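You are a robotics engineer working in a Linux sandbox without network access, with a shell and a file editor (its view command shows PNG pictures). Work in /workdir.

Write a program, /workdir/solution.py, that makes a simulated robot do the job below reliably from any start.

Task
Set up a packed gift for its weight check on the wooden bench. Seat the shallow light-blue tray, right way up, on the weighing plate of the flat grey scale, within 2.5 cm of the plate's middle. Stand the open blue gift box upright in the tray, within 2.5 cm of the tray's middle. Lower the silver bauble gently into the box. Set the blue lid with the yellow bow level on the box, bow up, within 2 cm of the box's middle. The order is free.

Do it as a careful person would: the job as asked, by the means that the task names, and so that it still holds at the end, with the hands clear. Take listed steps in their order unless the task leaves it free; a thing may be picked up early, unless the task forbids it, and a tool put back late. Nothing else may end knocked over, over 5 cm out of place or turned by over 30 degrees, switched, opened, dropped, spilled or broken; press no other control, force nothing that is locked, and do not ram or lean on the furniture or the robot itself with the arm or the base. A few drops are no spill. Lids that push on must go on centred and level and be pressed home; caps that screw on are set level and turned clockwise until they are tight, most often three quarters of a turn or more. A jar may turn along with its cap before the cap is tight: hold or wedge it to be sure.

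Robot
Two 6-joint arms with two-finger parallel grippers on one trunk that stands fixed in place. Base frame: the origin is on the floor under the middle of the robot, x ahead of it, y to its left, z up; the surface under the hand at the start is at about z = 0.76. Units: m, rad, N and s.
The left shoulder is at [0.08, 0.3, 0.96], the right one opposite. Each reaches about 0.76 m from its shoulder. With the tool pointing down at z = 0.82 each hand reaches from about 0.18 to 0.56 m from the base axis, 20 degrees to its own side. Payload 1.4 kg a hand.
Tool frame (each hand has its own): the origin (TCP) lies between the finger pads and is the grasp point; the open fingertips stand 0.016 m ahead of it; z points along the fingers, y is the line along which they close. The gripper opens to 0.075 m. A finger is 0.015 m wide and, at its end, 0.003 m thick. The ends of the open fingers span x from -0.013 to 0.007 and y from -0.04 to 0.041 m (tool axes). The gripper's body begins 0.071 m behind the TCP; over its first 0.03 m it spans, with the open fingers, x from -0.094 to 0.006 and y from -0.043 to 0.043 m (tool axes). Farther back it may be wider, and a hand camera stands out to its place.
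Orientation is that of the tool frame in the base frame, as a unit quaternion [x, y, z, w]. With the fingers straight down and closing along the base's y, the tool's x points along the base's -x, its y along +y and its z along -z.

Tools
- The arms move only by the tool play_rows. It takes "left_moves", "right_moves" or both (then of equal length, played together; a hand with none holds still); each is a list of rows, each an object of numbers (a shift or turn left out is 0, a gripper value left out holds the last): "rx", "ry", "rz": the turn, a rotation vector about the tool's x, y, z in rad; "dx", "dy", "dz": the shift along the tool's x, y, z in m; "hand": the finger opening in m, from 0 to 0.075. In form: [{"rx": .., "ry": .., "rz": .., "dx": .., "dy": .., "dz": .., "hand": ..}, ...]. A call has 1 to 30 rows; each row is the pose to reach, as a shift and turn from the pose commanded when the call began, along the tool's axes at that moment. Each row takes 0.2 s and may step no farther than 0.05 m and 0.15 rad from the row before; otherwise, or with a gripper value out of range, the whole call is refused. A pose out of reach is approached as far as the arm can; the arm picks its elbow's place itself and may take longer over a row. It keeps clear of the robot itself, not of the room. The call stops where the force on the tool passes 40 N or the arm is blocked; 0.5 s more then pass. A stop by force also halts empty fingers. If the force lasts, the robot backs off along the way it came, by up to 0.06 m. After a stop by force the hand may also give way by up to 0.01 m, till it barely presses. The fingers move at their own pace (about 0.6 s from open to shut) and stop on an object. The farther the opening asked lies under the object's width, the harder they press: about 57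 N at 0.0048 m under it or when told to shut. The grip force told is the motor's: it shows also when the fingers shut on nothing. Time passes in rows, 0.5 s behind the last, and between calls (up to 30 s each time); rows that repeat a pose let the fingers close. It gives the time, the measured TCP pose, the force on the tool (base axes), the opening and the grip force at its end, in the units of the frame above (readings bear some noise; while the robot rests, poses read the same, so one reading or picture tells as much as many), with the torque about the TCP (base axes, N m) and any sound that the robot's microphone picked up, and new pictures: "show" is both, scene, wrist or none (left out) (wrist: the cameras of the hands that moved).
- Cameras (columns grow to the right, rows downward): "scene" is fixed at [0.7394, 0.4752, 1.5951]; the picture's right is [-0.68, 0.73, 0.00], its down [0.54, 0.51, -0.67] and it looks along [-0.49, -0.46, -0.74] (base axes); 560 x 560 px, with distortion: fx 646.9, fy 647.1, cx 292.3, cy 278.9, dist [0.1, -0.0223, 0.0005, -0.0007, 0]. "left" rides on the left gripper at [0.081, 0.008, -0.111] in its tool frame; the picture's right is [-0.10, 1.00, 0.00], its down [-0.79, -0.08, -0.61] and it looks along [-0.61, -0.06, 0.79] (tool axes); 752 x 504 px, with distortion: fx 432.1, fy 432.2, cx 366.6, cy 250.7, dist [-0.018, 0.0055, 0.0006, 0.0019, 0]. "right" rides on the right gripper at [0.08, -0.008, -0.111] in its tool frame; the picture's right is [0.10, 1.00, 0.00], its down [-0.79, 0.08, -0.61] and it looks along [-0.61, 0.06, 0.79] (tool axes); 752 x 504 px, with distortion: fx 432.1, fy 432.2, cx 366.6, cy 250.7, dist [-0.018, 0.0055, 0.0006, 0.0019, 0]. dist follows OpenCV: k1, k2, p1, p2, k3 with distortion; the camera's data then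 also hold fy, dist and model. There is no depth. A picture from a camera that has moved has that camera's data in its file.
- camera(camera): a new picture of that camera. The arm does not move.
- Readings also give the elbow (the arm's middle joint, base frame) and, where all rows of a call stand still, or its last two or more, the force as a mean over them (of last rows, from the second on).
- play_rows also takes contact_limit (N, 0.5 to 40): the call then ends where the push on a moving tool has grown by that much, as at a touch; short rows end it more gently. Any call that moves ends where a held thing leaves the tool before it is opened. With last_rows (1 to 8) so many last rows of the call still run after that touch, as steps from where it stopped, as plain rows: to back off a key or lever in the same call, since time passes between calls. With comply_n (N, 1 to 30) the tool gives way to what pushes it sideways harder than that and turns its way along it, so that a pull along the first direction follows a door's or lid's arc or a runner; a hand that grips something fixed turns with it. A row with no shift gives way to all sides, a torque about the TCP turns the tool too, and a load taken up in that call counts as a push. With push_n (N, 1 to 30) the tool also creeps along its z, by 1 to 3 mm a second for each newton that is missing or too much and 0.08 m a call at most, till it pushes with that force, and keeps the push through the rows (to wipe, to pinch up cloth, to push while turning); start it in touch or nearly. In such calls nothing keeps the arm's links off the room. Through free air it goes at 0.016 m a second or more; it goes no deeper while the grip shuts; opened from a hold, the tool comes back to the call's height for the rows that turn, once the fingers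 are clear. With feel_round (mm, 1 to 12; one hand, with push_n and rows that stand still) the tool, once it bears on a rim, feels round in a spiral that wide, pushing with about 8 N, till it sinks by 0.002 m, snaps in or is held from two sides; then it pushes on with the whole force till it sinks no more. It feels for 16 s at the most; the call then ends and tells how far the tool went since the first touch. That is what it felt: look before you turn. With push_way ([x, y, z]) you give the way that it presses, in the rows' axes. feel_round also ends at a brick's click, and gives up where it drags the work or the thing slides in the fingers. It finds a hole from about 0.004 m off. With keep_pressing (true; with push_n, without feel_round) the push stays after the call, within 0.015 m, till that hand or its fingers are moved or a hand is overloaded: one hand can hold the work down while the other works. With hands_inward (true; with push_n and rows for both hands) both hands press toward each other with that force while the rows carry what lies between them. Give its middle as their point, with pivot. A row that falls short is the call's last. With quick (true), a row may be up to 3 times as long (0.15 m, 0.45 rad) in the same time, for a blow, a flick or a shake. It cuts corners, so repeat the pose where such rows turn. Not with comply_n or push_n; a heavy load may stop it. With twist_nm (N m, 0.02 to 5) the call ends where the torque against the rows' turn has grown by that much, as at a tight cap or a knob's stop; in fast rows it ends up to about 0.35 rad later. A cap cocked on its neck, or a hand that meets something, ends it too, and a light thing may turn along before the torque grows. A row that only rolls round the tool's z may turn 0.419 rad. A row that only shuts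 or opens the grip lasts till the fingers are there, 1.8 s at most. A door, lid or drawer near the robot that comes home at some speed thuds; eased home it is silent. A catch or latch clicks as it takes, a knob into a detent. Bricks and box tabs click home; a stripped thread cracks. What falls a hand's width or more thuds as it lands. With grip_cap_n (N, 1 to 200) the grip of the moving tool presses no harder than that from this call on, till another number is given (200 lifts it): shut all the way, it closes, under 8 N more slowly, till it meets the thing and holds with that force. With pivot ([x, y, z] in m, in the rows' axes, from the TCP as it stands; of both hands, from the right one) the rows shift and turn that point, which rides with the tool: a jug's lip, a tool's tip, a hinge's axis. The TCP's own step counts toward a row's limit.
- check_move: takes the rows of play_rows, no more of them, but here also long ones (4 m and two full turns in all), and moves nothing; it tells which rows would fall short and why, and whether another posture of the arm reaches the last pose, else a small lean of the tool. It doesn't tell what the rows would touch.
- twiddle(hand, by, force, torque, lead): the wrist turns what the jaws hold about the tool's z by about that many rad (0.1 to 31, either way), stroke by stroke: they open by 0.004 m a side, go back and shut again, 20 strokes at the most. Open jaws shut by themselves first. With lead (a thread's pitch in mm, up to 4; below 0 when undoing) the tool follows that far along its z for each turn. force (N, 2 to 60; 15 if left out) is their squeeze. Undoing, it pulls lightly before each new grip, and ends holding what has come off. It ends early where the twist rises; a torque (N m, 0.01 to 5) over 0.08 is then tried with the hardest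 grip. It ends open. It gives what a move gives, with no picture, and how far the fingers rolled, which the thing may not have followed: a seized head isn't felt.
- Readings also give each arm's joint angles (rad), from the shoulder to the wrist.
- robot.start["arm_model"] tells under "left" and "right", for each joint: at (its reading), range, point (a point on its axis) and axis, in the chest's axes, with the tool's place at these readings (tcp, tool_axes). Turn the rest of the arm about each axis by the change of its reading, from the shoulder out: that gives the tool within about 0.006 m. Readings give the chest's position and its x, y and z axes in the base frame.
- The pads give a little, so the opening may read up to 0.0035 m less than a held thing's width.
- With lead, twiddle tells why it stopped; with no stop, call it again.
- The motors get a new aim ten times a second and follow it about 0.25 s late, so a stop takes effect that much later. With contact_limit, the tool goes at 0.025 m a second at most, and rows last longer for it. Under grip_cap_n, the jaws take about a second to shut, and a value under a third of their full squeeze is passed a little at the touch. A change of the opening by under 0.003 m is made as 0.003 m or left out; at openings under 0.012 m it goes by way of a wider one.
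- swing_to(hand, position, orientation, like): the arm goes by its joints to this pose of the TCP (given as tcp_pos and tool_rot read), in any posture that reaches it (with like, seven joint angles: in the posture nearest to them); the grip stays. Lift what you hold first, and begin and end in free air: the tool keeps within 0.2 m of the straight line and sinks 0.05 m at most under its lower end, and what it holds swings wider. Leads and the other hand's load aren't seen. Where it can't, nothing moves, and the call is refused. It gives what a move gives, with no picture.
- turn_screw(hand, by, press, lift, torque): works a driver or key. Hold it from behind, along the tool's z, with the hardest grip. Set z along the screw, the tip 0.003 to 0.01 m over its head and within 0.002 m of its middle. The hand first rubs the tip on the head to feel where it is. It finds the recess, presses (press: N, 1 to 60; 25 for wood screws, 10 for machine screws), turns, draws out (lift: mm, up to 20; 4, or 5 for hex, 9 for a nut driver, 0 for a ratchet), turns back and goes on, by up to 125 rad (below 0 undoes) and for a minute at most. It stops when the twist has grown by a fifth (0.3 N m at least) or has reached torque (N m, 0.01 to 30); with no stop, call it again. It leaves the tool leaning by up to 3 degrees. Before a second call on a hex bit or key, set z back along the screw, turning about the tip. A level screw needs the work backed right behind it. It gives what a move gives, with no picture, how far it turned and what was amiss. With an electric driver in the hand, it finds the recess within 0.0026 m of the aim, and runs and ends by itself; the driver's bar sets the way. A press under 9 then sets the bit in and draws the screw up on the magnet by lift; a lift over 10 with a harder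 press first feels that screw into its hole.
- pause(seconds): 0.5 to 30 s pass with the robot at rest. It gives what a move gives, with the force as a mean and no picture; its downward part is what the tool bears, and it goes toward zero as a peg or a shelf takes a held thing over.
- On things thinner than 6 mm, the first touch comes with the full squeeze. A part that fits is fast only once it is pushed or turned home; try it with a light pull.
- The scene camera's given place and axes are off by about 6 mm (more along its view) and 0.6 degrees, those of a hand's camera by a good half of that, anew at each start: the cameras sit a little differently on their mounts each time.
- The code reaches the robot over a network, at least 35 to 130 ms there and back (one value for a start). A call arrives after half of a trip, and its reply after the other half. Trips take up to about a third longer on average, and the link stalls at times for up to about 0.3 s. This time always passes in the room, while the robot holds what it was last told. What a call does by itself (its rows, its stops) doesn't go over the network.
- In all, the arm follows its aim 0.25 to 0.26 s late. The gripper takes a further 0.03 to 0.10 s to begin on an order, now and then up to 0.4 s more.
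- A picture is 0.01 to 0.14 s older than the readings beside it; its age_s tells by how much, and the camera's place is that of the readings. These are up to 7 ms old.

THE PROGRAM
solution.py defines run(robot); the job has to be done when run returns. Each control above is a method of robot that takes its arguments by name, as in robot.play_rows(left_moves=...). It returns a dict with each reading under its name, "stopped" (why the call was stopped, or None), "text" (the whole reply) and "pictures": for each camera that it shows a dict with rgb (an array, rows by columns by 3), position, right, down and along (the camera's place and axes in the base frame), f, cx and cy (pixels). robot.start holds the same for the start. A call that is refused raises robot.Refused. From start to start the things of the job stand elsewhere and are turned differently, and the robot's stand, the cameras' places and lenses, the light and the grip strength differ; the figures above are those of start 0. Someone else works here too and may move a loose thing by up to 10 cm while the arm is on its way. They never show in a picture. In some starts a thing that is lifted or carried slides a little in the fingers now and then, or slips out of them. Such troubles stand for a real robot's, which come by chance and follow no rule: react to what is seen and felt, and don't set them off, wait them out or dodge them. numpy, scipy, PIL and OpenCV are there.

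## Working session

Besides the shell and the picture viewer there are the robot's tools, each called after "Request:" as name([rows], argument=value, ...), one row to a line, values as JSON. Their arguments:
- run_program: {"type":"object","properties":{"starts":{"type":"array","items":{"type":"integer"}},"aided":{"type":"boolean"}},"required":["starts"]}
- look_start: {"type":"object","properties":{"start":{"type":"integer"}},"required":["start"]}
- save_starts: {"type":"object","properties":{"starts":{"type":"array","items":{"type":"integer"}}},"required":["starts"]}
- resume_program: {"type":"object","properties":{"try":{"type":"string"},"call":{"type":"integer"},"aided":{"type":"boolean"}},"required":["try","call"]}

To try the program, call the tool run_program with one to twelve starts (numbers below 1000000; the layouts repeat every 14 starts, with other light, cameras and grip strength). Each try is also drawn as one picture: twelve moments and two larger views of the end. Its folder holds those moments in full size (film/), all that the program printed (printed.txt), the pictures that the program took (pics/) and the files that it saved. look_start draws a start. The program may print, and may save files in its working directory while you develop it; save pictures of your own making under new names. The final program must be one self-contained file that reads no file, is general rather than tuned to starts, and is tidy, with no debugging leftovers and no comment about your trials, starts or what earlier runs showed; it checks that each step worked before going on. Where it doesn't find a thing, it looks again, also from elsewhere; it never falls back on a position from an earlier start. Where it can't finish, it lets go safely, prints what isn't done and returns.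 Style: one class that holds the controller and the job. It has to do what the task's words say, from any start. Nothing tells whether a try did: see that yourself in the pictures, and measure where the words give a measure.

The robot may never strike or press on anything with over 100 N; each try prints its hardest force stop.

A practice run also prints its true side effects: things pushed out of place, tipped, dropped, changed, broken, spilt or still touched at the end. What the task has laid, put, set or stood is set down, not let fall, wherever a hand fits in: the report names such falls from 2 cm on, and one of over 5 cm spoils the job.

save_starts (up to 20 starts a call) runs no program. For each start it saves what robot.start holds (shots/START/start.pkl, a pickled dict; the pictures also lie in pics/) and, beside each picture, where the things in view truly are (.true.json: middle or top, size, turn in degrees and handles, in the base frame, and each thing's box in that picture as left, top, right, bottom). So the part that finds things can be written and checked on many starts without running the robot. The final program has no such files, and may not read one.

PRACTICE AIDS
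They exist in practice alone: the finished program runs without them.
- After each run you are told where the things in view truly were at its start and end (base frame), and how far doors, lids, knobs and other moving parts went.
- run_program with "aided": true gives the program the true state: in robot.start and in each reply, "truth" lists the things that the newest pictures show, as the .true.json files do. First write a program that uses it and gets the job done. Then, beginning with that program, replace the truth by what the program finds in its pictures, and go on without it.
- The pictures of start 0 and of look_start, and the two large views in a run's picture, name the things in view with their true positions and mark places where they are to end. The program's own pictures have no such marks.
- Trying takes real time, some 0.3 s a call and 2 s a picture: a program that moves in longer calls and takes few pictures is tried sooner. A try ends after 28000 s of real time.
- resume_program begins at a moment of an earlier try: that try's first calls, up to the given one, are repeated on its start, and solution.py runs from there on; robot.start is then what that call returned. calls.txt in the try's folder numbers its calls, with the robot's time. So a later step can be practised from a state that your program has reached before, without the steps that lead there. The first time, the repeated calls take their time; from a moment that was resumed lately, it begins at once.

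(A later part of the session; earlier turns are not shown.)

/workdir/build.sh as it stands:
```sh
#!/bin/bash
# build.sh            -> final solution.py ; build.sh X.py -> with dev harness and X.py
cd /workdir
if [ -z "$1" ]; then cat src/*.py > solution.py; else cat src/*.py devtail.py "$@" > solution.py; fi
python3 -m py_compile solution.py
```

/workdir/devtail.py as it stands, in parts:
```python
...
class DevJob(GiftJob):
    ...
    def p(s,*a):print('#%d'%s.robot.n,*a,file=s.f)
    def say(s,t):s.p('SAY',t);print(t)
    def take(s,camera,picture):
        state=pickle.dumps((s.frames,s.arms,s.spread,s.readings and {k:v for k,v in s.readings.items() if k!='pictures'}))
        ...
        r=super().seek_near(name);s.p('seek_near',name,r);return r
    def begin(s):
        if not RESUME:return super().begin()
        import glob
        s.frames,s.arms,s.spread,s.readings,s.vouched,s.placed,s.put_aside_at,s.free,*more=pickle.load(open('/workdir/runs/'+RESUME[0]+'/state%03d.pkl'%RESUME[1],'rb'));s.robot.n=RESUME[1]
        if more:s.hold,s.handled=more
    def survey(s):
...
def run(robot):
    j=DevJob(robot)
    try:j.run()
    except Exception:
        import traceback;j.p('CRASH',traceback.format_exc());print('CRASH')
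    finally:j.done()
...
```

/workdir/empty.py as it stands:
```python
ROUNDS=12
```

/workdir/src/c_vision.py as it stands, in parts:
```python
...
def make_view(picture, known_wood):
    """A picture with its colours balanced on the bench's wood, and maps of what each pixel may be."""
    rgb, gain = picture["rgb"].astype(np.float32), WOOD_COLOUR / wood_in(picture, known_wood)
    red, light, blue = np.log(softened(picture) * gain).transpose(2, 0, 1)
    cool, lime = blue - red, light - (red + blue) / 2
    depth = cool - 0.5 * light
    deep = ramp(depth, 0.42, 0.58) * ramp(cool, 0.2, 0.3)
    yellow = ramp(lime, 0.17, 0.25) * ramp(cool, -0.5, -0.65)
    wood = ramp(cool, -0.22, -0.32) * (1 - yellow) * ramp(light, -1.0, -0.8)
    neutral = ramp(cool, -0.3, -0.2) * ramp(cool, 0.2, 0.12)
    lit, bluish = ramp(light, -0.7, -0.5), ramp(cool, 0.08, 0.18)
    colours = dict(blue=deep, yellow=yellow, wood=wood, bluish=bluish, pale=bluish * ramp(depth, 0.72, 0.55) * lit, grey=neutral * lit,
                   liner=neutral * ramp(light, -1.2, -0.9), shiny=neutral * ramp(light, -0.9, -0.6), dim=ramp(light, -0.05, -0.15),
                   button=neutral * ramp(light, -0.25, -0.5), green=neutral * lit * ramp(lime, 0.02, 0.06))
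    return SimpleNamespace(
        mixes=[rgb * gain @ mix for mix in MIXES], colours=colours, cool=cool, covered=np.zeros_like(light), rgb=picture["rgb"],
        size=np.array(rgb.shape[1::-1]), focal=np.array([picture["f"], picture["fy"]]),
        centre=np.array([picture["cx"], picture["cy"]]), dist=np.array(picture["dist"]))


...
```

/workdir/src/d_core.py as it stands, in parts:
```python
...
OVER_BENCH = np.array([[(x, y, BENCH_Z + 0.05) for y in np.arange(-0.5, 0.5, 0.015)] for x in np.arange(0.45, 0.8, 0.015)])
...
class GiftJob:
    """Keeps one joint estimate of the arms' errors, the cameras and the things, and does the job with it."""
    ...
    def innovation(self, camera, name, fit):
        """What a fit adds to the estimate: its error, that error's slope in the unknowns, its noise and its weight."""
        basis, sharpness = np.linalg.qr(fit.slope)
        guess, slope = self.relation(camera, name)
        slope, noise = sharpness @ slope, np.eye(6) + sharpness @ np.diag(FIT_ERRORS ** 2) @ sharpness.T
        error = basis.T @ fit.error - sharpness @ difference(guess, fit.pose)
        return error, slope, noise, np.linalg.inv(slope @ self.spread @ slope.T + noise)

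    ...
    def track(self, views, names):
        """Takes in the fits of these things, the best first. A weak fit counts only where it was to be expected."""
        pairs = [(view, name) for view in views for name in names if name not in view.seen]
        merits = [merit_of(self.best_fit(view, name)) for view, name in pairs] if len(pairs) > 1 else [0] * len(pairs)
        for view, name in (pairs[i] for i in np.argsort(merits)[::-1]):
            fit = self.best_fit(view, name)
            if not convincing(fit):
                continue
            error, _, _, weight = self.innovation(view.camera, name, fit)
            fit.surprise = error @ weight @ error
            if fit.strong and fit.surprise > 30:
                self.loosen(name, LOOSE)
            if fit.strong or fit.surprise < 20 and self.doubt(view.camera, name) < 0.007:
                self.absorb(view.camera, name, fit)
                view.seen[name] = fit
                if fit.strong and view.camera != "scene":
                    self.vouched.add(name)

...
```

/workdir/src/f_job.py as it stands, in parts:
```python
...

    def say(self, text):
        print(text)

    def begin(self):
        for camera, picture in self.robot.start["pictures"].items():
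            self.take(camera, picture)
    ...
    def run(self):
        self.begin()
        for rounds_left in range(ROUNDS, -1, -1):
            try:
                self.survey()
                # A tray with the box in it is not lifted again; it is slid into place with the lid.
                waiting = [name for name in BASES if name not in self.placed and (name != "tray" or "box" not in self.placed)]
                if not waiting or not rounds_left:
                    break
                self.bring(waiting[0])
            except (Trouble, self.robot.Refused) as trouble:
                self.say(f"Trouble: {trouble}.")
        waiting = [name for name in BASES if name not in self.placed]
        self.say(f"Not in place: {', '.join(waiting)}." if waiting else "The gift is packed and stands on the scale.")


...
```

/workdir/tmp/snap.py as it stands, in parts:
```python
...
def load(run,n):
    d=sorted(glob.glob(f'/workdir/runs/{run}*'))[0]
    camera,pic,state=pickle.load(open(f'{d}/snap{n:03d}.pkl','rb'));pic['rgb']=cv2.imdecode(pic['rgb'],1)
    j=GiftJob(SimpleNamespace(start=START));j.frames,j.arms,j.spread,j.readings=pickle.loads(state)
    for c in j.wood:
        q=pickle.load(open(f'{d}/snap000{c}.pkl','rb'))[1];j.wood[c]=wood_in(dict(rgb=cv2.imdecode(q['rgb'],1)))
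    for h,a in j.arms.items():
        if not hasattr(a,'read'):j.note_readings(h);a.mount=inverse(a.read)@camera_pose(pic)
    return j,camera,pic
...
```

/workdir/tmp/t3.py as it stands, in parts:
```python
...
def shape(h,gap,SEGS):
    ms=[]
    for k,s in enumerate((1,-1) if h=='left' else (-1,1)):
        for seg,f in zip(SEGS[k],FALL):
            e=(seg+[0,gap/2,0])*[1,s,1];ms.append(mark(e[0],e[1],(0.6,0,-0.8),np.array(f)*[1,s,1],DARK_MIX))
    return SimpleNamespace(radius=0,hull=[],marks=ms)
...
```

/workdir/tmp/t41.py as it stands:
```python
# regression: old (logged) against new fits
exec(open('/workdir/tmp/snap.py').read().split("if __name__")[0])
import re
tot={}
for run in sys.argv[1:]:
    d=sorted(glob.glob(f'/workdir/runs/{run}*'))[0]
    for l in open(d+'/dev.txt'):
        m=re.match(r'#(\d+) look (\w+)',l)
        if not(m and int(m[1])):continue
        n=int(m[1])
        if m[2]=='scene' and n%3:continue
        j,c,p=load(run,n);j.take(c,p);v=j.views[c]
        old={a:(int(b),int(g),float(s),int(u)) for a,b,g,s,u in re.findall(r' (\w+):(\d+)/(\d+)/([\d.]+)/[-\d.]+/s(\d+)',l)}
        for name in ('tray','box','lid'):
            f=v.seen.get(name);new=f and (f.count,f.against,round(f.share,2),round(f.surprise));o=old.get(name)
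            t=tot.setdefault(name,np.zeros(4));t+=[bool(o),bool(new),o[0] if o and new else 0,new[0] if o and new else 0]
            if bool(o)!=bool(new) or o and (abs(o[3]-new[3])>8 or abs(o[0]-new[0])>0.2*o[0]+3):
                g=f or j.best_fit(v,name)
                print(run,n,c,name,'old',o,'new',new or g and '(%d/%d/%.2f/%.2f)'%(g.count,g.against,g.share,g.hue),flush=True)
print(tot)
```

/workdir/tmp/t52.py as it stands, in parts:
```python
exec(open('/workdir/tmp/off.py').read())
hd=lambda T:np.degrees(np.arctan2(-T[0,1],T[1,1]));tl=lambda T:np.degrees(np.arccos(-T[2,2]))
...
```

```bash
cd /workdir; sed -i 's/^    j=GiftJob(SimpleNamespace(start=START));j.frames/    j=GiftJob(SimpleNamespace(start=START));j.frames/' tmp/snap.py; (OMP_NUM_THREADS=1 timeout 550 python3 tmp/t41.py 032_start101 032_start102 032_start103 > tmp/r1.txt 2>&1 &) ; OMP_NUM_THREADS=1 timeout 550 python3 tmp/t41.py 032_start107 032_start111 > tmp/r2.txt 2>&1; sleep 20; cat tmp/r1.txt tmp/r2.txt | sed 's/np.float64//g' | cut -c5-120 | awk '{print}' | head -120
```

```text
start101 87 scene tray old None new (21, 2, (0.84), 1)
start101 90 scene tray old None new (21, 2, (0.91), 1)
start101 123 left tray old None new (73, 0, (0.99), 1)
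start101 142 left tray old None new (55, 2, (0.95), 1)
start101 142 left box old (20, 0, 0.95, 9) new (20, 0, (0.95), 0)
start101 151 left tray old None new (54, 1, (0.95), 1)
start101 160 left tray old None new (36, 0, (1.0), 1)
start101 164 left tray old None new (34, 0, (1.0), 9)
start101 168 left tray old None new (36, 0, (1.0), 8)
start101 202 right tray old (33, 0, 1.0, 2) new (58, 0, (1.0), 3)
start101 208 right tray old None new (26, 0, (1.0), 0)
start101 226 left tray old (22, 0, 0.96, 1) new (42, 0, (0.98), 1)
start102 74 left tray old (51, 0, 1.0, 3) new (77, 0, (1.0), 3)
start102 80 left tray old (44, 0, 0.92, 1) new (70, 0, (0.95), 2)
start102 85 left tray old (44, 0, 0.92, 2) new (70, 0, (0.95), 2)
start102 90 scene tray old None new (38, 0, (0.9), 1)
start102 91 left tray old None new (21, 0, (1.0), 2)
start102 92 right tray old None new (29, 0, (1.0), 3)
start102 105 scene tray old None new (37, 0, (0.88), 0)
start102 114 scene tray old None new (40, 0, (0.95), 1)
start102 117 scene tray old None new (38, 0, (0.9), 1)
start102 135 scene tray old None new (38, 0, (0.9), 1)
start102 137 right tray old None new (29, 0, (1.0), 2)
start102 148 right tray old (25, 0, 0.96, 2) new (60, 0, (0.98), 3)
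start102 151 left tray old None new (35, 0, (1.0), 1)
start102 154 right tray old None new (35, 0, (0.97), 4)
start102 164 right tray old None new (61, 0, (1.0), 6)
start102 164 right box old (24, 0, 0.51, 2) new (23/0/0.48/0.97)
start102 167 right tray old (20, 1, 0.91, 0) new (62, 4, (0.93), 2)
start102 177 scene tray old None new (38, 0, (0.9), 4)
start102 182 left tray old (22, 0, 0.96, 1) new (45, 0, (0.98), 1)
start102 191 left tray old (22, 0, 0.96, 1) new (45, 0, (0.98), 2)
start102 194 left tray old (23, 0, 1.0, 1) new (46, 0, (1.0), 2)
start102 198 left tray old (22, 0, 0.96, 0) new (45, 0, (0.98), 1)
start102 204 left tray old (24, 0, 1.0, 2) new (47, 0, (1.0), 2)
start102 209 left tray old (21, 0, 0.91, 1) new (45, 0, (0.98), 1)
start102 215 left tray old None new (22, 0, (1.0), 1)
start102 216 right tray old None new (28, 0, (1.0), 2)
start107 49 left tray old (32, 0, 1.0, 2) new (53, 0, (1.0), 5)
start107 72 scene tray old None new (39, 0, (0.98), 2)
start107 77 left tray old (47, 0, 0.98, 8) new (78, 0, (1.0), 7)
start107 99 left tray old (44, 0, 1.0, 1) new (77, 0, (1.0), 1)
start107 153 left tray old None new (32, 0, (1.0), 0)
start107 154 right tray old None new (20, 0, (1.0), 10)
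start107 162 scene tray old (22, 0, 1.0, 0) new (31, 0, (0.78), 0)
start107 163 left tray old None new (49, 0, (0.92), 11)
start107 163 left box old (59, 7, 0.69, 2) new (58, 7, (0.68), 11)
start107 165 scene tray old (22, 0, 1.0, 0) new (30, 0, (0.75), 0)
start107 166 left tray old None new (50, 4, (0.86), 3)
start107 168 scene tray old (22, 0, 1.0, 0) new (30, 0, (0.75), 0)
start107 180 scene tray old (22, 0, 1.0, 0) new (31, 0, (0.78), 0)
start107 183 scene tray old (22, 0, 1.0, 0) new (32, 0, (0.8), 1)
start107 186 scene tray old (22, 0, 1.0, 0) new (32, 0, (0.8), 1)
start107 189 scene tray old (22, 0, 1.0, 0) new (33, 0, (0.82), 1)
start107 201 scene tray old (23, 0, 1.0, 2) new (31, 0, (0.76), 2)
start107 209 right tray old None new (20, 0, (1.0), 3)
start111 42 scene tray old (41, 0, 1.0, 0) new (53, 0, (1.0), 1)
start111 48 right tray old None new (20, 1, (0.95), 2)
start111 84 left tray old (52, 0, 1.0, 12) new (85, 0, (1.0), 13)
start111 114 scene tray old (21, 0, 1.0, 0) new (37, 0, (0.88), 0)
start111 117 scene tray old (21, 0, 1.0, 0) new (39, 0, (0.93), 0)
start111 150 scene tray old (25, 0, 1.0, 1) new (40, 0, (0.95), 0)
start111 153 scene tray old (26, 0, 0.96, 1) new (40, 0, (0.95), 1)
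start111 229 left tray old (22, 0, 1.0, 7) new (44, 0, (1.0), 8)
start111 234 left tray old (22, 0, 1.0, 6) new (44, 0, (1.0), 8)
start111 239 left tray old None new (27, 0, (1.0), 3)
start111 240 right tray old None new (20, 0, (1.0), 1)
ay': array([  94.,  103., 4940., 5309.]), 'box': array([ 110.,  110., 7442., 7443.]), 'lid': array([ 104.,  104., 83
```

```bash
cd /workdir; python3 - <<'E'
p='src/a_geom.py';s=open(p).read()
if not s.startswith('"""'):
    s='''"""Packs a gift on a scale: the tray on the plate, the box in the tray, the bauble in the box, the lid on the box.

The things are found by fitting their shapes to the edges in the pictures. One Kalman filter joins these fits with the
arms' readings, so that each hand is steered by where it truly is. The job goes in rounds: look at everything, then
bring the first thing that is not in its place.
"""
'''+s
open(p,'w').write(s)

p='src/c_vision.py';s=open(p).read()
s=s.replace("""covered=np.zeros_like(light), rgb=picture["rgb"],""","""covered=np.zeros_like(light),""")
open(p,'w').write(s)

p='src/d_core.py';s=open(p).read()
s=s.replace("""            fit.surprise = error @ weight @ error
            if fit.strong and fit.surprise > 30:""","""            surprise = error @ weight @ error
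            if fit.strong and surprise > 30:""").replace("fit.strong or fit.surprise < 20","fit.strong or surprise < 20")
open(p,'w').write(s)

p='src/f_job.py';s=open(p).read()
s=s.replace("""    def say(self, text):
        print(text)

    def begin(self):
""","""    def first_look(self):
""").replace("self.begin()","self.first_look()").replace("self.say(","print(")
open(p,'w').write(s)

p='devtail.py';s=open(p).read()
s=s.replace("    def say(s,t):s.p('SAY',t);print(t)\n","""    def innovation(s,camera,name,fit):
        r=super().innovation(camera,name,fit)
        if not hasattr(fit,'surprise'):fit.surprise=r[0]@r[3]@r[0]
        return r
""").replace("def begin(s):","def first_look(s):").replace("super().begin()","super().first_look()")
s=s.replace("    j=DevJob(robot)\n","    import builtins\n    j=DevJob(robot);globals()['print']=lambda *a,**k:(builtins.print(*a,**k),'file' in k or j.p('SAY',*a))\n")
s=s.replace("        if more:s.hold,s.handled=more","        s.free=s.free.reshape(OVER_BENCH.shape[:2])\n        if more:s.hold,s.handled=more")
open(p,'w').write(s)

p='tmp/off.py';s=open(p).read()
s+='''
_mv=make_view
def make_view(p,w):
    v=_mv(p,w);v.rgb=p['rgb'];return v
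_inn=GiftJob.innovation
def inn(s,c,n,fit):
    r=_inn(s,c,n,fit)
    if not hasattr(fit,'surprise'):fit.surprise=r[0]@r[3]@r[0]
    return r
GiftJob.innovation=inn
'''
open(p,'w').write(s)
E
./build.sh; awk 'length>135{print FILENAME":"FNR": "length}' solution.py | wc -l; awk 'length>130' solution.py | wc -l; awk 'length>120' solution.py | wc -l; python3 -m pyflakes solution.py 2>&1 | head; python3 - <<'E'
import ast,re,collections
s=open('/workdir/solution.py').read();t=ast.parse(s)
names=collections.Counter(re.findall(r'[A-Za-z_]\w*',s))
defs=[]
for n in ast.walk(t):
    if isinstance(n,(ast.FunctionDef,ast.ClassDef)):defs.append(n.name)
    if isinstance(n,ast.Name) and isinstance(n.ctx,ast.Store):defs.append(n.id)
    if isinstance(n,ast.Attribute) and isinstance(n.ctx,ast.Store):defs.append(n.attr)
    if isinstance(n,ast.alias):defs.append(n.asname or n.name)
    if isinstance(n,ast.keyword) and n.arg:defs.append(n.arg)
    if isinstance(n,ast.arg):defs.append(n.arg)
print(sorted({d for d in defs if names[d]==1}))
for f in ast.walk(t):
    if isinstance(f,ast.FunctionDef):
        st={n.id for n in ast.walk(f) if isinstance(n,ast.Name) and isinstance(n.ctx,ast.Store)}|{a.arg for a in f.args.args}
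        ld={n.id for n in ast.walk(f) if isinstance(n,ast.Name) and isinstance(n.ctx,ast.Load)}
        if st-ld-{'_','self'}:print(f.name,st-ld)
E
awk 'length>130{print FNR": "$0}' solution.py
```

```text
2
14
67
python3.13: No module named pyflakes
['__init__', 'borderMode', 'default', 'initial', 'left_camera', 'qhull_options', 'return_index', 'right_camera']
97:     return np.max([np.interp(index, [0, a, b, index[-1]], heights[[0, a, b, -1]]) for a in index for b in index[a:]] + [heights], 0)
202:     marks = [mark((s * 0.0091, f * (half + 0.0005), low), (s * 0.0091, f * (half + 0.0005), high), (0, f, 0), (-s, 0, 0), BLUE_MIX)
280: WRIST_SOLIDS = [cuboid((-0.094, 0.006), (-0.045, 0.045), (-0.085, -0.066)), cuboid((-0.078, -0.01), (-0.034, 0.034), (-0.15, -0.085)),
286:     marks = [mark(*(np.array([a, b]) + [0, gap / 2, 0]) * [1, side, 1], (0.6, 0, -0.8), np.array(falling) * [1, side, 1], DARK_MIX)
460:     return [SimpleNamespace(poses=poses @ flat_pose(0, 0, 0, goal), lead=pivot @ turn(UP * goal), cost=0.12 * abs(wrapped(goal - yaw)))
511:     colours = dict(blue=deep, yellow=yellow, wood=wood, bluish=bluish, pale=bluish * ramp(depth, 0.72, 0.55) * lit, grey=neutral * lit,
512:                    liner=neutral * ramp(light, -1.2, -0.9), shiny=neutral * ramp(light, -0.9, -0.6), dim=ramp(light, -0.05, -0.15),
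877:     """A step of the joints that mends an error with as little of their sticking and jumping as can be; None if it is not small."""
913:             arm.drag, arm.drag_spread = np.c_[np.zeros(6), JOINT_FRICTION], np.eye(2) * (JOINT_FRICTION[:, None, None] * [1, 0.3]) ** 2
1132:         guesses = [(T, STANDING) for T in self.sightings(name)] + [(T, ASTRAY) for other, T in self.things().items() if other == name]
1280:             distances += [distance_to("hand", self.where(fellow(hand)), points) - 0.04, distance_to("chest", self.chest, points) - 0.024]
1320:         stages = np.array([[*way.poses[:-3:-1], way.poses[0], nudged(way.poses[1], difference(*way.poses[:2]) / 2)] for way in ways])
1334:         return costs + sum(0.3 + 0.7 * ramp(apart(hold.poses, grip), 0.06, 0) for *tried, grip in self.attempts if tried == [name, hand])
1337:         """The best hand, grip and way for bringing a thing from T to its place. A delicate hold needs a thing to stand as it stood."""
```

```bash
cd /workdir; echo "" > empty.py; ./build.sh empty.py; tail -5 solution.py
```

```text
_ct=GiftJob.centre_tray
def ct(s,*a):
    s.p('CENTRE before',s.way_to_middle()*1000);_ct(s,*a);s.p('CENTRE after',s.way_to_middle()*1000)
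DevJob.centre_tray=ct
```

Request:
run_program(starts=[112,113,114,115,118,119,120,124])

```text
start 112: the program ran to its end; ended at 469 s after 186 calls; force stops 0; side effects: none; picture: runs/033_start112/film.png
truly, at the start (base frame, m): weighing tray middle [0.324, 0.339, 0.766], turned -90.0 degrees; parcel scale pan top [0.558, 0.03, 0.778], turned -90.0 degrees; gift box middle [0.377, -0.181, 0.808], turned -80.0 degrees; weighing tray floor top [0.324, 0.339, 0.762], turned -90.0 degrees; round bauble middle [0.589, 0.16, 0.797], turned 177.0 degrees; gift box top [0.377, -0.181, 0.764], turned -80.0 degrees; box lid middle [0.291, 0.076, 0.786], turned -81.0 degrees; stock card middle [0.525, -0.4, 0.76], turned -87.0 degrees; tall glitter penguin middle [0.582, 0.401, 0.942], turned -98.0 degrees; ink pad middle [0.65, -0.33, 0.768], turned -90.0 degrees; top right bench drawer middle [0.47, 0.17, 0.629], slid to 0.0 (shut 0.0, open 0.42); parcel scale tare button middle [0.454, -0.025, 0.779], slid to -0.0 (shut 0.0, open 0.002); parcel scale middle [0.54, 0.03, 0.769], turned -90.0 degrees
truly, at the end (base frame, m): weighing tray middle [0.556, 0.025, 0.784], turned -90.0 degrees; gift box middle [0.558, 0.015, 0.828], turned -90.0 degrees; box lid middle [0.558, 0.015, 0.877], turned 0.0 degrees; tall glitter penguin middle [0.582, 0.401, 0.942], turned -98.0 degrees; stock card middle [0.525, -0.4, 0.76], turned -87.0 degrees; parcel scale tare button middle [0.454, -0.025, 0.779], slid to -0.0 (shut 0.0, open 0.002); parcel scale middle [0.54, 0.03, 0.769], turned -90.0 degrees; top right bench drawer middle [0.47, 0.17, 0.629], slid to 0.0 (shut 0.0, open 0.42); ink pad middle [0.65, -0.33, 0.768], turned -90.0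 degrees; small glitter penguin middle [0.341, 0.68, 0.886], turned -90.0 degrees
truly, parts that move: top right bench drawer slides from 0 (shut) to 420 (open) mm: 0 at the start, 0 to 0 on the way, 0 at the end; parcel scale tare button slides from 0 (shut) to 2 (open) mm: -0 at the start, -0 to -0 on the way, -0 at the end; middle right bench drawer slides from 0 (shut) to 420 (open) mm: 0 at the start, 0 to 0 on the way, 0 at the end; printer switch turns from 9 (shut) to -9 (open) degrees: 9 at the start, 9 to 9 on the way, 9 at the end; left cupboard door turns from 0 (shut) to 100 (open) degrees: 0 at the start, 0 to 0 on the way, 0 at the end; print key slides from 0 (shut) to 2 (open) mm: -0 at the start, -0 to -0 on the way, -0 at the end; turntable switch turns from 9 (shut) to -9 (open) degrees: 9 at the start, 9 to 9 on the way, 9 at the end; printer lid turns from 0 (shut) to 100 (open) degrees: -0 at the start, -0 to -0 on the way, -0 at the end
The gift is packed and stands on the scale.

start 113: the program ran to its end; ended at 462 s after 186 calls; force stops 0; side effects: none; picture: runs/033_start113/film.png
truly, at the start (base frame, m): weighing tray middle [0.428, 0.383, 0.766], turned -90.0 degrees; parcel scale pan top [0.608, 0.03, 0.778], turned -90.0 degrees; gift box middle [0.388, -0.212, 0.808], turned -9.0 degrees; weighing tray floor top [0.428, 0.383, 0.762], turned -90.0 degrees; round bauble middle [0.612, 0.198, 0.797], turned -94.0 degrees; gift box top [0.388, -0.212, 0.764], turned -9.0 degrees; box lid middle [0.358, 0.083, 0.786], turned -130.0 degrees; stock card middle [0.575, -0.4, 0.76], turned -87.0 degrees; tall glitter penguin middle [0.632, 0.401, 0.942], turned -98.0 degrees; ink pad middle [0.7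, -0.33, 0.768], turned -90.0 degrees; parcel scale tare button middle [0.504, -0.025, 0.779], slid to -0.0 (shut 0.0, open 0.002); parcel scale middle [0.59, 0.03, 0.769], turned -90.0 degrees
truly, at the end (base frame, m): weighing tray middle [0.61, 0.037, 0.784], turned -90.0 degrees; gift box middle [0.613, 0.04, 0.828], turned 0.0 degrees; box lid middle [0.613, 0.04, 0.877], turned -180.0 degrees; tall glitter penguin middle [0.632, 0.401, 0.942], turned -98.0 degrees; parcel scale tare button middle [0.504, -0.025, 0.779], slid to -0.0 (shut 0.0, open 0.002); stock card middle [0.575, -0.4, 0.76], turned -87.0 degrees; top right bench drawer middle [0.52, 0.17, 0.629], slid to 0.0 (shut 0.0, open 0.42); parcel scale middle [0.59, 0.03, 0.769], turned -90.0 degrees
truly, parts that move: parcel scale tare button slides from 0 (shut) to 2 (open) mm: -0 at the start, -0 to -0 on the way, -0 at the end; top right bench drawer slides from 0 (shut) to 420 (open) mm: 0 at the start, 0 to 0 on the way, 0 at the end; middle right bench drawer slides from 0 (shut) to 420 (open) mm: 0 at the start, 0 to 0 on the way, 0 at the end; printer switch turns from 9 (shut) to -9 (open) degrees: 9 at the start, 9 to 9 on the way, 9 at the end; printer lid turns from 0 (shut) to 100 (open) degrees: -0 at the start, -0 to -0 on the way, -0 at the end; left cupboard door turns from 0 (shut) to 100 (open) degrees: 0 at the start, 0 to 0 on the way, 0 at the end; print key slides from 0 (shut) to 2 (open) mm: -0 at the start, -0 to -0 on the way, -0 at the end; turntable switch turns from 9 (shut) to -9 (open) degrees: 9 at the start, 9 to 9 on the way, 9 at the end
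The gift is packed and stands on the scale.

start 114: the program ran to its end; ended at 422 s after 177 calls; force stops 0; side effects: none; picture: runs/033_start114/film.png
truly, at the start (base frame, m): weighing tray middle [0.391, 0.268, 0.766], turned -90.0 degrees; parcel scale pan top [0.558, -0.02, 0.778], turned -90.0 degrees; gift box middle [0.4, -0.258, 0.808], turned 16.0 degrees; weighing tray floor top [0.391, 0.268, 0.762], turned -90.0 degrees; round bauble middle [0.571, 0.139, 0.797], turned -27.0 degrees; gift box top [0.4, -0.258, 0.764], turned 16.0 degrees; box lid middle [0.282, -0.024, 0.786], turned 79.0 degrees; stock card middle [0.525, -0.45, 0.76], turned -87.0 degrees; parcel scale tare button middle [0.454, -0.075, 0.779], slid to -0.0 (shut 0.0, open 0.002); ink pad middle [0.65, -0.38, 0.768], turned -90.0 degrees; tall glitter penguin middle [0.582, 0.351, 0.942], turned -98.0 degrees; parcel scale middle [0.54, -0.02, 0.769], turned -90.0 degrees
truly, at the end (base frame, m): weighing tray middle [0.556, -0.017, 0.784], turned -90.0 degrees; gift box middle [0.557, -0.013, 0.828], turned 0.0 degrees; box lid middle [0.557, -0.012, 0.877], turned -1.0 degrees; tall glitter penguin middle [0.582, 0.351, 0.942], turned -98.0 degrees; parcel scale tare button middle [0.454, -0.075, 0.779], slid to -0.0 (shut 0.0, open 0.002); stock card middle [0.525, -0.45, 0.76], turned -87.0 degrees; top right bench drawer middle [0.47, 0.12, 0.629], slid to 0.0 (shut 0.0, open 0.42); parcel scale middle [0.54, -0.02, 0.769], turned -90.0 degrees; ink pad middle [0.65, -0.38, 0.768], turned -90.0 degrees
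truly, parts that move: parcel scale tare button slides from 0 (shut) to 2 (open) mm: -0 at the start, -0 to -0 on the way, -0 at the end; top right bench drawer slides from 0 (shut) to 420 (open) mm: 0 at the start, 0 to 0 on the way, 0 at the end; middle right bench drawer slides from 0 (shut) to 420 (open) mm: 0 at the start, 0 to 0 on the way, 0 at the end; printer switch turns from 9 (shut) to -9 (open) degrees: 9 at the start, 9 to 9 on the way, 9 at the end; print key slides from 0 (shut) to 2 (open) mm: -0 at the start, -0 to -0 on the way, -0 at the end; turntable switch turns from 9 (shut) to -9 (open) degrees: 9 at the start, 9 to 9 on the way, 9 at the end; printer lid turns from 0 (shut) to 100 (open) degrees: -0 at the start, -0 to -0 on the way, -0 at the end
The gift is packed and stands on the scale.

start 115: the program ran to its end; ended at 491 s after 213 calls; force stops 0; side effects: none; picture: runs/033_start115/film.png
truly, at the start (base frame, m): weighing tray middle [0.329, 0.24, 0.766], turned -90.0 degrees; parcel scale pan top [0.608, -0.02, 0.778], turned -90.0 degrees; gift box middle [0.453, -0.264, 0.808], turned 80.0 degrees; weighing tray floor top [0.329, 0.24, 0.762], turned -90.0 degrees; round bauble middle [0.63, 0.174, 0.797], turned 3.0 degrees; gift box top [0.453, -0.264, 0.764], turned 80.0 degrees; box lid middle [0.38, -0.012, 0.786], turned -82.0 degrees; tall glitter penguin middle [0.632, 0.351, 0.942], turned -98.0 degrees; stock card middle [0.575, -0.45, 0.76], turned -87.0 degrees; parcel scale tare button middle [0.504, -0.075, 0.779], slid to -0.0 (shut 0.0, open 0.002); ink pad middle [0.7, -0.38, 0.768], turned -90.0 degrees; small glitter penguin middle [0.391, 0.63, 0.886], turned -90.0 degrees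; parcel scale middle [0.59, -0.02, 0.769], turned -90.0 degrees; rubber stamp middle [0.72, -0.495, 0.799], turned 0.0 degrees
truly, at the end (base frame, m): weighing tray middle [0.604, -0.015, 0.784], turned -90.0 degrees; gift box middle [0.606, -0.013, 0.828], turned 89.0 degrees; box lid middle [0.606, -0.012, 0.877], turned 179.0 degrees; parcel scale tare button middle [0.504, -0.075, 0.779], slid to -0.0 (shut 0.0, open 0.002); tall glitter penguin middle [0.632, 0.351, 0.942], turned -98.0 degrees; small glitter penguin middle [0.391, 0.63, 0.886], turned -90.0 degrees; stock card middle [0.575, -0.45, 0.76], turned -87.0 degrees
truly, parts that move: parcel scale tare button slides from 0 (shut) to 2 (open) mm: -0 at the start, -0 to -0 on the way, -0 at the end; top right bench drawer slides from 0 (shut) to 420 (open) mm: 0 at the start, 0 to 0 on the way, 0 at the end; middle right bench drawer slides from 0 (shut) to 420 (open) mm: 0 at the start, 0 to 0 on the way, 0 at the end; print key slides from 0 (shut) to 2 (open) mm: -0 at the start, -0 to -0 on the way, -0 at the end; turntable switch turns from 9 (shut) to -9 (open) degrees: 9 at the start, 9 to 9 on the way, 9 at the end; left cupboard door turns from 0 (shut) to 100 (open) degrees: 0 at the start, 0 to 0 on the way, 0 at the end; printer switch turns from 9 (shut) to -9 (open) degrees: 9 at the start, 9 to 9 on the way, 9 at the end; printer lid turns from 0 (shut) to 100 (open) degrees: -0 at the start, -0 to -0 on the way, -0 at the end
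The gift is packed and stands on the scale.

start 118: the program ran to its end; ended at 480 s after 188 calls; force stops 0; side effects: none; picture: runs/033_start118/film.png
truly, at the start (base frame, m): weighing tray middle [0.348, 0.265, 0.766], turned -90.0 degrees; parcel scale pan top [0.608, 0.03, 0.778], turned -90.0 degrees; gift box middle [0.443, -0.262, 0.808], turned -68.0 degrees; weighing tray floor top [0.348, 0.265, 0.762], turned -90.0 degrees; round bauble middle [0.527, 0.162, 0.797], turned -180.0 degrees; gift box top [0.443, -0.262, 0.764], turned -68.0 degrees; box lid middle [0.367, -0.065, 0.786], turned -168.0 degrees; stock card middle [0.575, -0.4, 0.76], turned -87.0 degrees; tall glitter penguin middle [0.632, 0.401, 0.942], turned -98.0 degrees; ink pad middle [0.7, -0.33, 0.768], turned -90.0 degrees; parcel scale tare button middle [0.504, -0.025, 0.779], slid to -0.0 (shut 0.0, open 0.002); parcel scale middle [0.59, 0.03, 0.769], turned -90.0 degrees
truly, at the end (base frame, m): weighing tray middle [0.607, 0.032, 0.784], turned -91.0 degrees; gift box middle [0.609, 0.022, 0.828], turned -91.0 degrees; box lid middle [0.609, 0.022, 0.877], turned 179.0 degrees; stock card middle [0.575, -0.4, 0.76], turned -87.0 degrees; tall glitter penguin middle [0.632, 0.401, 0.942], turned -98.0 degrees; top right bench drawer middle [0.52, 0.17, 0.629], slid to 0.0 (shut 0.0, open 0.42); parcel scale middle [0.59, 0.03, 0.769], turned -90.0 degrees
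truly, parts that move: parcel scale tare button slides from 0 (shut) to 2 (open) mm: -0 at the start, -0 to -0 on the way, -0 at the end; top right bench drawer slides from 0 (shut) to 420 (open) mm: 0 at the start, 0 to 0 on the way, 0 at the end; middle right bench drawer slides from 0 (shut) to 420 (open) mm: 0 at the start, 0 to 0 on the way, 0 at the end; printer switch turns from 9 (shut) to -9 (open) degrees: 9 at the start, 9 to 9 on the way, 9 at the end; print key slides from 0 (shut) to 2 (open) mm: -0 at the start, -0 to -0 on the way, -0 at the end; turntable switch turns from 9 (shut) to -9 (open) degrees: 9 at the start, 9 to 9 on the way, 9 at the end; printer lid turns from 0 (shut) to 100 (open) degrees: -0 at the start, -0 to -0 on the way, -0 at the end
The gift is packed and stands on the scale.

start 119: the program ran to its end; ended at 874 s after 393 calls; force stops 0; side effects: none; picture: runs/033_start119/film.png
truly, at the start (base frame, m): weighing tray middle [0.363, 0.233, 0.766], turned -90.0 degrees; parcel scale pan top [0.608, 0.03, 0.778], turned -90.0 degrees; gift box middle [0.537, -0.223, 0.808], turned -7.0 degrees; weighing tray floor top [0.363, 0.233, 0.762], turned -90.0 degrees; round bauble middle [0.696, 0.167, 0.797], turned 9.0 degrees; gift box top [0.537, -0.223, 0.764], turned -7.0 degrees; box lid middle [0.351, 0.03, 0.786], turned -21.0 degrees; stock card middle [0.575, -0.4, 0.76], turned -87.0 degrees; tall glitter penguin middle [0.632, 0.401, 0.942], turned -98.0 degrees; ink pad middle [0.7, -0.33, 0.768], turned -90.0 degrees; parcel scale tare button middle [0.504, -0.025, 0.779], slid to -0.0 (shut 0.0, open 0.002); parcel scale middle [0.59, 0.03, 0.769], turned -90.0 degrees; small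 glitter penguin middle [0.391, 0.68, 0.886], turned -90.0 degrees
truly, at the end (base frame, m): weighing tray middle [0.604, 0.027, 0.784], turned -89.0 degrees; gift box middle [0.606, 0.011, 0.828], turned 0.0 degrees; box lid middle [0.607, 0.01, 0.877], turned 0.0 degrees; parcel scale tare button middle [0.504, -0.025, 0.779], slid to -0.0 (shut 0.0, open 0.002); tall glitter penguin middle [0.632, 0.401, 0.942], turned -98.0 degrees; stock card middle [0.575, -0.4, 0.76], turned -87.0 degrees; top right bench drawer middle [0.52, 0.17, 0.629], slid to 0.0 (shut 0.0, open 0.42); small glitter penguin middle [0.391, 0.68, 0.886], turned -90.0 degrees
truly, parts that move: parcel scale tare button slides from 0 (shut) to 2 (open) mm: -0 at the start, -0 to -0 on the way, -0 at the end; top right bench drawer slides from 0 (shut) to 420 (open) mm: 0 at the start, 0 to 0 on the way, 0 at the end; middle right bench drawer slides from 0 (shut) to 420 (open) mm: 0 at the start, 0 to 0 on the way, 0 at the end; printer switch turns from 9 (shut) to -9 (open) degrees: 9 at the start, 9 to 9 on the way, 9 at the end; print key slides from 0 (shut) to 2 (open) mm: -0 at the start, -0 to -0 on the way, -0 at the end; turntable switch turns from 9 (shut) to -9 (open) degrees: 9 at the start, 9 to 9 on the way, 9 at the end; turntable plate turns from 0 (shut) to 360 (open) degrees: -0 at the start, -0 to -0 on the way, -0 at the end; printer lid turns from 0 (shut) to 100 (open) degrees: -0 at the start, -0 to -0 on the way, -0 at the end
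Trouble: the left arm did not finish its move (stopped in row 9 (left hand): the held thing left the tool; the commanded pose is now the measured one).
Trouble: the tray does not come over its place.
Trouble: the right hand does not come to the box.
Trouble: the right arm did not finish its move (stopped in row 14 (right hand): the held thing left the tool; the commanded pose is now the measured one).
The gift is packed and stands on the scale.

start 120: the program ran to its end; ended at 427 s after 171 calls; force stops 0; side effects: none; picture: runs/033_start120/film.png
truly, at the start (base frame, m): weighing tray middle [0.32, 0.302, 0.766], turned -90.0 degrees; parcel scale pan top [0.558, 0.03, 0.778], turned -90.0 degrees; gift box middle [0.455, -0.18, 0.808], turned 168.0 degrees; weighing tray floor top [0.32, 0.302, 0.762], turned -90.0 degrees; round bauble middle [0.611, 0.193, 0.797], turned 55.0 degrees; gift box top [0.455, -0.18, 0.764], turned 168.0 degrees; box lid middle [0.279, 0.029, 0.786], turned -93.0 degrees; stock card middle [0.525, -0.4, 0.76], turned -87.0 degrees; tall glitter penguin middle [0.582, 0.401, 0.942], turned -98.0 degrees; ink pad middle [0.65, -0.33, 0.768], turned -90.0 degrees; parcel scale tare button middle [0.454, -0.025, 0.779], slid to -0.0 (shut 0.0, open 0.002); rubber stamp middle [0.67, -0.445, 0.799], turned 0.0 degrees; parcel scale middle [0.54, 0.03, 0.769], turned -90.0 degrees
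truly, at the end (base frame, m): weighing tray middle [0.56, 0.028, 0.784], turned -90.0 degrees; gift box middle [0.562, 0.025, 0.828], turned -179.0 degrees; box lid middle [0.562, 0.024, 0.877], turned 1.0 degrees; tall glitter penguin middle [0.582, 0.401, 0.942], turned -98.0 degrees; stock card middle [0.525, -0.4, 0.76], turned -87.0 degrees; parcel scale tare button middle [0.454, -0.025, 0.779], slid to -0.0 (shut 0.0, open 0.002); top right bench drawer middle [0.47, 0.17, 0.629], slid to 0.0 (shut 0.0, open 0.42); parcel scale middle [0.54, 0.03, 0.769], turned -90.0 degrees; ink pad middle [0.65, -0.33, 0.768], turned -90.0 degrees
truly, parts that move: parcel scale tare button slides from 0 (shut) to 2 (open) mm: -0 at the start, -0 to -0 on the way, -0 at the end; middle right bench drawer slides from 0 (shut) to 420 (open) mm: 0 at the start, 0 to 0 on the way, 0 at the end; printer switch turns from 9 (shut) to -9 (open) degrees: 9 at the start, 9 to 9 on the way, 9 at the end; turntable switch turns from 9 (shut) to -9 (open) degrees: 9 at the start, 9 to 9 on the way, 9 at the end; print key slides from 0 (shut) to 2 (open) mm: -0 at the start, -0 to -0 on the way, -0 at the end; printer lid turns from 0 (shut) to 100 (open) degrees: -0 at the start, -0 to -0 on the way, -0 at the end; price checker switch turns from 9 (shut) to -9 (open) degrees: 9 at the start, 9 to 9 on the way, 9 at the end; top right bench drawer slides from 0 (shut) to 420 (open) mm: 0 at the start, 0 to 0 on the way, 0 at the end
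The gift is packed and stands on the scale.

start 124: the program ran to its end; ended at 428 s after 176 calls; force stops 0; side effects: none; picture: runs/033_start124/film.png
truly, at the start (base frame, m): weighing tray middle [0.308, 0.21, 0.766], turned -90.0 degrees; parcel scale pan top [0.558, -0.02, 0.778], turned -90.0 degrees; gift box middle [0.468, -0.207, 0.808], turned 95.0 degrees; weighing tray floor top [0.308, 0.21, 0.762], turned -90.0 degrees; round bauble middle [0.612, 0.155, 0.797], turned -23.0 degrees; gift box top [0.468, -0.207, 0.764], turned 95.0 degrees; box lid middle [0.293, -0.1, 0.786], turned -85.0 degrees; stock card middle [0.525, -0.45, 0.76], turned -87.0 degrees; parcel scale tare button middle [0.454, -0.075, 0.779], slid to -0.0 (shut 0.0, open 0.002); ink pad middle [0.65, -0.38, 0.768], turned -90.0 degrees; tall glitter penguin middle [0.582, 0.351, 0.942], turned -98.0 degrees; small glitter penguin middle [0.341, 0.63, 0.886], turned -90.0 degrees; parcel scale middle [0.54, -0.02, 0.769], turned -90.0 degrees; rubber stamp middle [0.67, -0.495, 0.799], turned 0.0 degrees
truly, at the end (base frame, m): weighing tray middle [0.557, -0.014, 0.784], turned -90.0 degrees; gift box middle [0.56, -0.008, 0.828], turned 90.0 degrees; box lid middle [0.56, -0.007, 0.877], turned 180.0 degrees; tall glitter penguin middle [0.582, 0.351, 0.942], turned -98.0 degrees; parcel scale tare button middle [0.454, -0.075, 0.779], slid to -0.0 (shut 0.0, open 0.002); small glitter penguin middle [0.341, 0.63, 0.886], turned -90.0 degrees; stock card middle [0.525, -0.45, 0.76], turned -87.0 degrees; parcel scale middle [0.54, -0.02, 0.769], turned -90.0 degrees; top right bench drawer middle [0.47, 0.12, 0.629], slid to 0.0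 (shut 0.0, open 0.42); ink pad middle [0.65, -0.38, 0.768], turned -90.0 degrees
truly, parts that move: parcel scale tare button slides from 0 (shut) to 2 (open) mm: -0 at the start, -0 to -0 on the way, -0 at the end; top right bench drawer slides from 0 (shut) to 420 (open) mm: 0 at the start, 0 to 0 on the way, 0 at the end; middle right bench drawer slides from 0 (shut) to 420 (open) mm: 0 at the start, 0 to 0 on the way, 0 at the end; printer switch turns from 9 (shut) to -9 (open) degrees: 9 at the start, 9 to 9 on the way, 9 at the end; print key slides from 0 (shut) to 2 (open) mm: -0 at the start, -0 to -0 on the way, -0 at the end; turntable switch turns from 9 (shut) to -9 (open) degrees: 9 at the start, 9 to 9 on the way, 9 at the end; printer lid turns from 0 (shut) to 100 (open) degrees: -0 at the start, -0 to -0 on the way, -0 at the end; price checker switch turns from 9 (shut) to -9 (open) degrees: 9 at the start, 9 to 9 on the way, 9 at the end
The gift is packed and stands on the scale.
```

```bash
cd /workdir; for r in 112 113 114 115 118 120 124; do echo == $r; grep -E 'PLAN|WAY|SAY|FIT_IN|CENTRE' runs/033_start$r/dev.txt | grep -v 'PLAN.*cinf' | cut -c1-130 | awk '/PLAN|SAY|False|CENTRE after/' | head -14; done; echo; grep -E 'PICK|WAY|SAY|SURVEY|FIT_IN|CENTRE|placed' runs/033_start119/dev.txt | cut -c1-170
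```

```text
== 112
#5 PLAN tray left tilt 9>9 hd -90>-90 at [-68.   6.] seat [ 0. -5.  0.] c0.49
#44 PLAN box right tilt 21>21 hd 100>90 at [-63.  -8.] seat [-11.   2.   0.] c0.50
#105 PLAN bauble left tilt 33>33 hd -30>0 at [-8. -0.] seat [0. 0. 0.] c6.91
#142 PLAN lid left tilt 37>37 hd -76>6 at [-11.  -1.] seat [-1. -1.  0.] c0.94
#175 CENTRE after [ 2.   4.1 -0. ]
#186 SAY The gift is packed and stands on the scale.
== 113
#6 PLAN tray left tilt 25>25 hd 0>0 at [-10.  83.] seat [ 0. -5.  0.] c0.47
#46 PLAN box right tilt 41>41 hd -8>1 at [-11. -64.] seat [0. 2. 0.] c0.82
#96 PLAN bauble left tilt 53>41 hd 20>1 at [-8. -0.] seat [16.  0.  0.] c7.66
#138 PLAN lid right tilt 53>53 hd 56>7 at [-13.  -2.] seat [1. 1. 0.] c1.08
#175 CENTRE after [-2.  -5.6  0. ]
#186 SAY The gift is packed and stands on the scale.
== 114
#6 PLAN tray left tilt 21>21 hd 0>0 at [-9. 83.] seat [ 0. -5.  0.] c0.40
#39 PLAN box right tilt 25>25 hd 17>0 at [ -9. -64.] seat [-0.  2.  0.] c0.53
#83 PLAN bauble left tilt 49>41 hd -1>0 at [-8. -0.] seat [16.  0.  0.] c5.55
#131 PLAN lid right tilt 37>37 hd 85>6 at [-11.  -1.] seat [1. 1. 0.] c0.88
#166 CENTRE after [ 2.6 -2.3  0. ]
#177 SAY The gift is packed and stands on the scale.
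== 115
#6 PLAN tray left tilt 37>37 hd -90>-90 at [-68.  11.] seat [ 0. -5.  0.] c1.11
#49 PLAN box right tilt 29>29 hd -11>-0 at [-10. -64.] seat [0. 2. 0.] c0.59
#106 PLAN bauble(cap) left tilt 61>53 hd 29>-1 at [-7.  0.] seat [  0. -16.   0.] c10.52
#166 PLAN lid right tilt 41>41 hd 103>5 at [-11.  -1.] seat [ 1. -1.  0.] c1.00
#201 CENTRE after [ 6.2 -3.7  0. ]
#213 SAY The gift is packed and stands on the scale.
== 118
#6 PLAN tray left tilt 29>29 hd -0>-0 at [ 6. 83.] seat [ 0. -5.  0.] c0.82
#43 PLAN box right tilt 33>33 hd 22>-0 at [-11. -64.] seat [-11.   2.   0.] c0.67
#91 PLAN bauble left tilt 17>37 hd 71>-1 at [-8.  0.] seat [ 0. -8.  0.] c4.80
#134 PLAN lid right tilt 41>41 hd 17>5 at [-12.  -1.] seat [ 1. -1.  0.] c3.07
#177 CENTRE after [ 3.9 -0.3  0. ]
#188 SAY The gift is packed and stands on the scale.
== 120
#5 PLAN tray left tilt 13>13 hd -90>-90 at [-68.   7.] seat [ 0. -5.  0.] c0.42
#43 PLAN box right tilt 29>29 hd -12>0 at [-10. -64.] seat [0. 2. 0.] c0.58
#87 PLAN bauble left tilt 49>41 hd -10>0 at [-8. -0.] seat [-16.   0.   0.] c7.17
#122 PLAN lid left tilt 41>41 hd -87>6 at [-11.  -1.] seat [-1.  1.  0.] c0.95
#159 CENTRE after [-2.5  0.9  0. ]
#171 SAY The gift is packed and stands on the scale.
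== 124
#5 PLAN tray left tilt 25>25 hd -90>-90 at [-69.   9.] seat [ 0. -5.  0.] c1.36
#45 PLAN box right tilt 21>21 hd 5>-0 at [ -9. -64.] seat [0. 2. 0.] c0.45
#89 PLAN bauble left tilt 33>37 hd -2>-0 at [-8.  0.] seat [ 0. -8.  0.] c5.85
#124 PLAN lid right tilt 37>37 hd 100>5 at [-11.  -1.] seat [ 1. -1.  0.] c0.87
#165 CENTRE after [ 0.8 -5.3  0. ]
#176 SAY The gift is packed and stands on the scale.

#0 SURVEY
#5 placed set()
#5 PICK tray left [352.5 323.4 782. ]
#16 SAY Trouble: the left arm did not finish its move (stopped in row 9 (left hand): the held thing left the tool; the commanded pose is now the measured one).
#16 SURVEY
#22 placed set()
#22 PICK tray left [297.3 250.8 782.5]
#36 WAY tilt 29 hd -90 seat [ 0. -5.  0.] c0.20
#102 SAY Trouble: the tray does not come over its place.
#102 SURVEY
#113 placed set()
#113 PICK tray left [367.3 321.1 782.6]
#128 WAY tilt 33 hd -0 seat [ 0. -5.  0.] c0.00
#149 SURVEY
#154 placed {'tray'} tray [ 0.6 -4.3  0. ] 0.3
#154 PICK box right [ 525.2 -284.   847. ]
#181 SAY Trouble: the right hand does not come to the box.
#181 SURVEY
#186 placed {'tray'} tray [ 0.5 -4.4  0.3] 0.4
#186 PICK box right [ 477.2 -226.6  847.2]
#204 WAY tilt 37 hd 90 seat [-11.   2.   0.] c0.05
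#228 FIT_IN box True
#234 SURVEY
#240 placed {'box', 'tray'} box [-10.9   1.3  -0. ] 0.1 tray [-0.5 -8.   0.1] 0.1
#240 PICK bauble left [691.3 166.2 792.1]
#257 WAY tilt 45 hd -0 seat [-24.   0.   0.] c3.49
#274 SURVEY
#284 placed {'bauble', 'box', 'tray'} bauble [-23.8   0.7  -0. ] 0.2 box [-10.7   1.3   0. ] 0.0 tray [-0.4 -7.7  0.2] 0.1
#287 PICK lid left [350.3  32.  812.2]
#309 SURVEY
#314 placed {'bauble', 'box', 'tray'} bauble [-24.    0.9  -0. ] 0.1 box [-10.7   1.4  -0.1] 0.1 tray [-0.7 -7.6  0.1] 0.0
#314 PICK lid right [364.5  25.6 807.2]
#333 WAY tilt 50 hd 5 seat [-1. -1.  0.] c0.19
#334 SAY Trouble: the right arm did not finish its move (stopped in row 14 (right hand): the held thing left the tool; the commanded pose is now the measured one).
#334 SURVEY
#341 placed {'bauble', 'box', 'tray'} bauble [-24.1   0.9  -0. ] 0.2 box [-10.8   1.3  -0.2] 0.1 tray [-0.7 -7.8 -0. ] 0.0
#341 PICK lid left [370.9  31.  806.2]
#361 WAY tilt 52 hd 6 seat [-1.  1.  0.] c0.24
#381 FIT_IN lid True
#381 CENTRE before [ 4.4  2.  -0. ]
#381 CENTRE after [ 4.4  2.  -0. ]
#386 SURVEY
#393 placed {'lid', 'bauble', 'box', 'tray'} lid [-0.8 -0.1  0.4] 0.2 bauble [-24.1   0.9  -0. ] 0.2 box [-16.6  -1.6  -0. ] 0.0 tray [ 2.4 -3.9  0.1] 0.1
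#393 SAY The gift is packed and stands on the scale.
```

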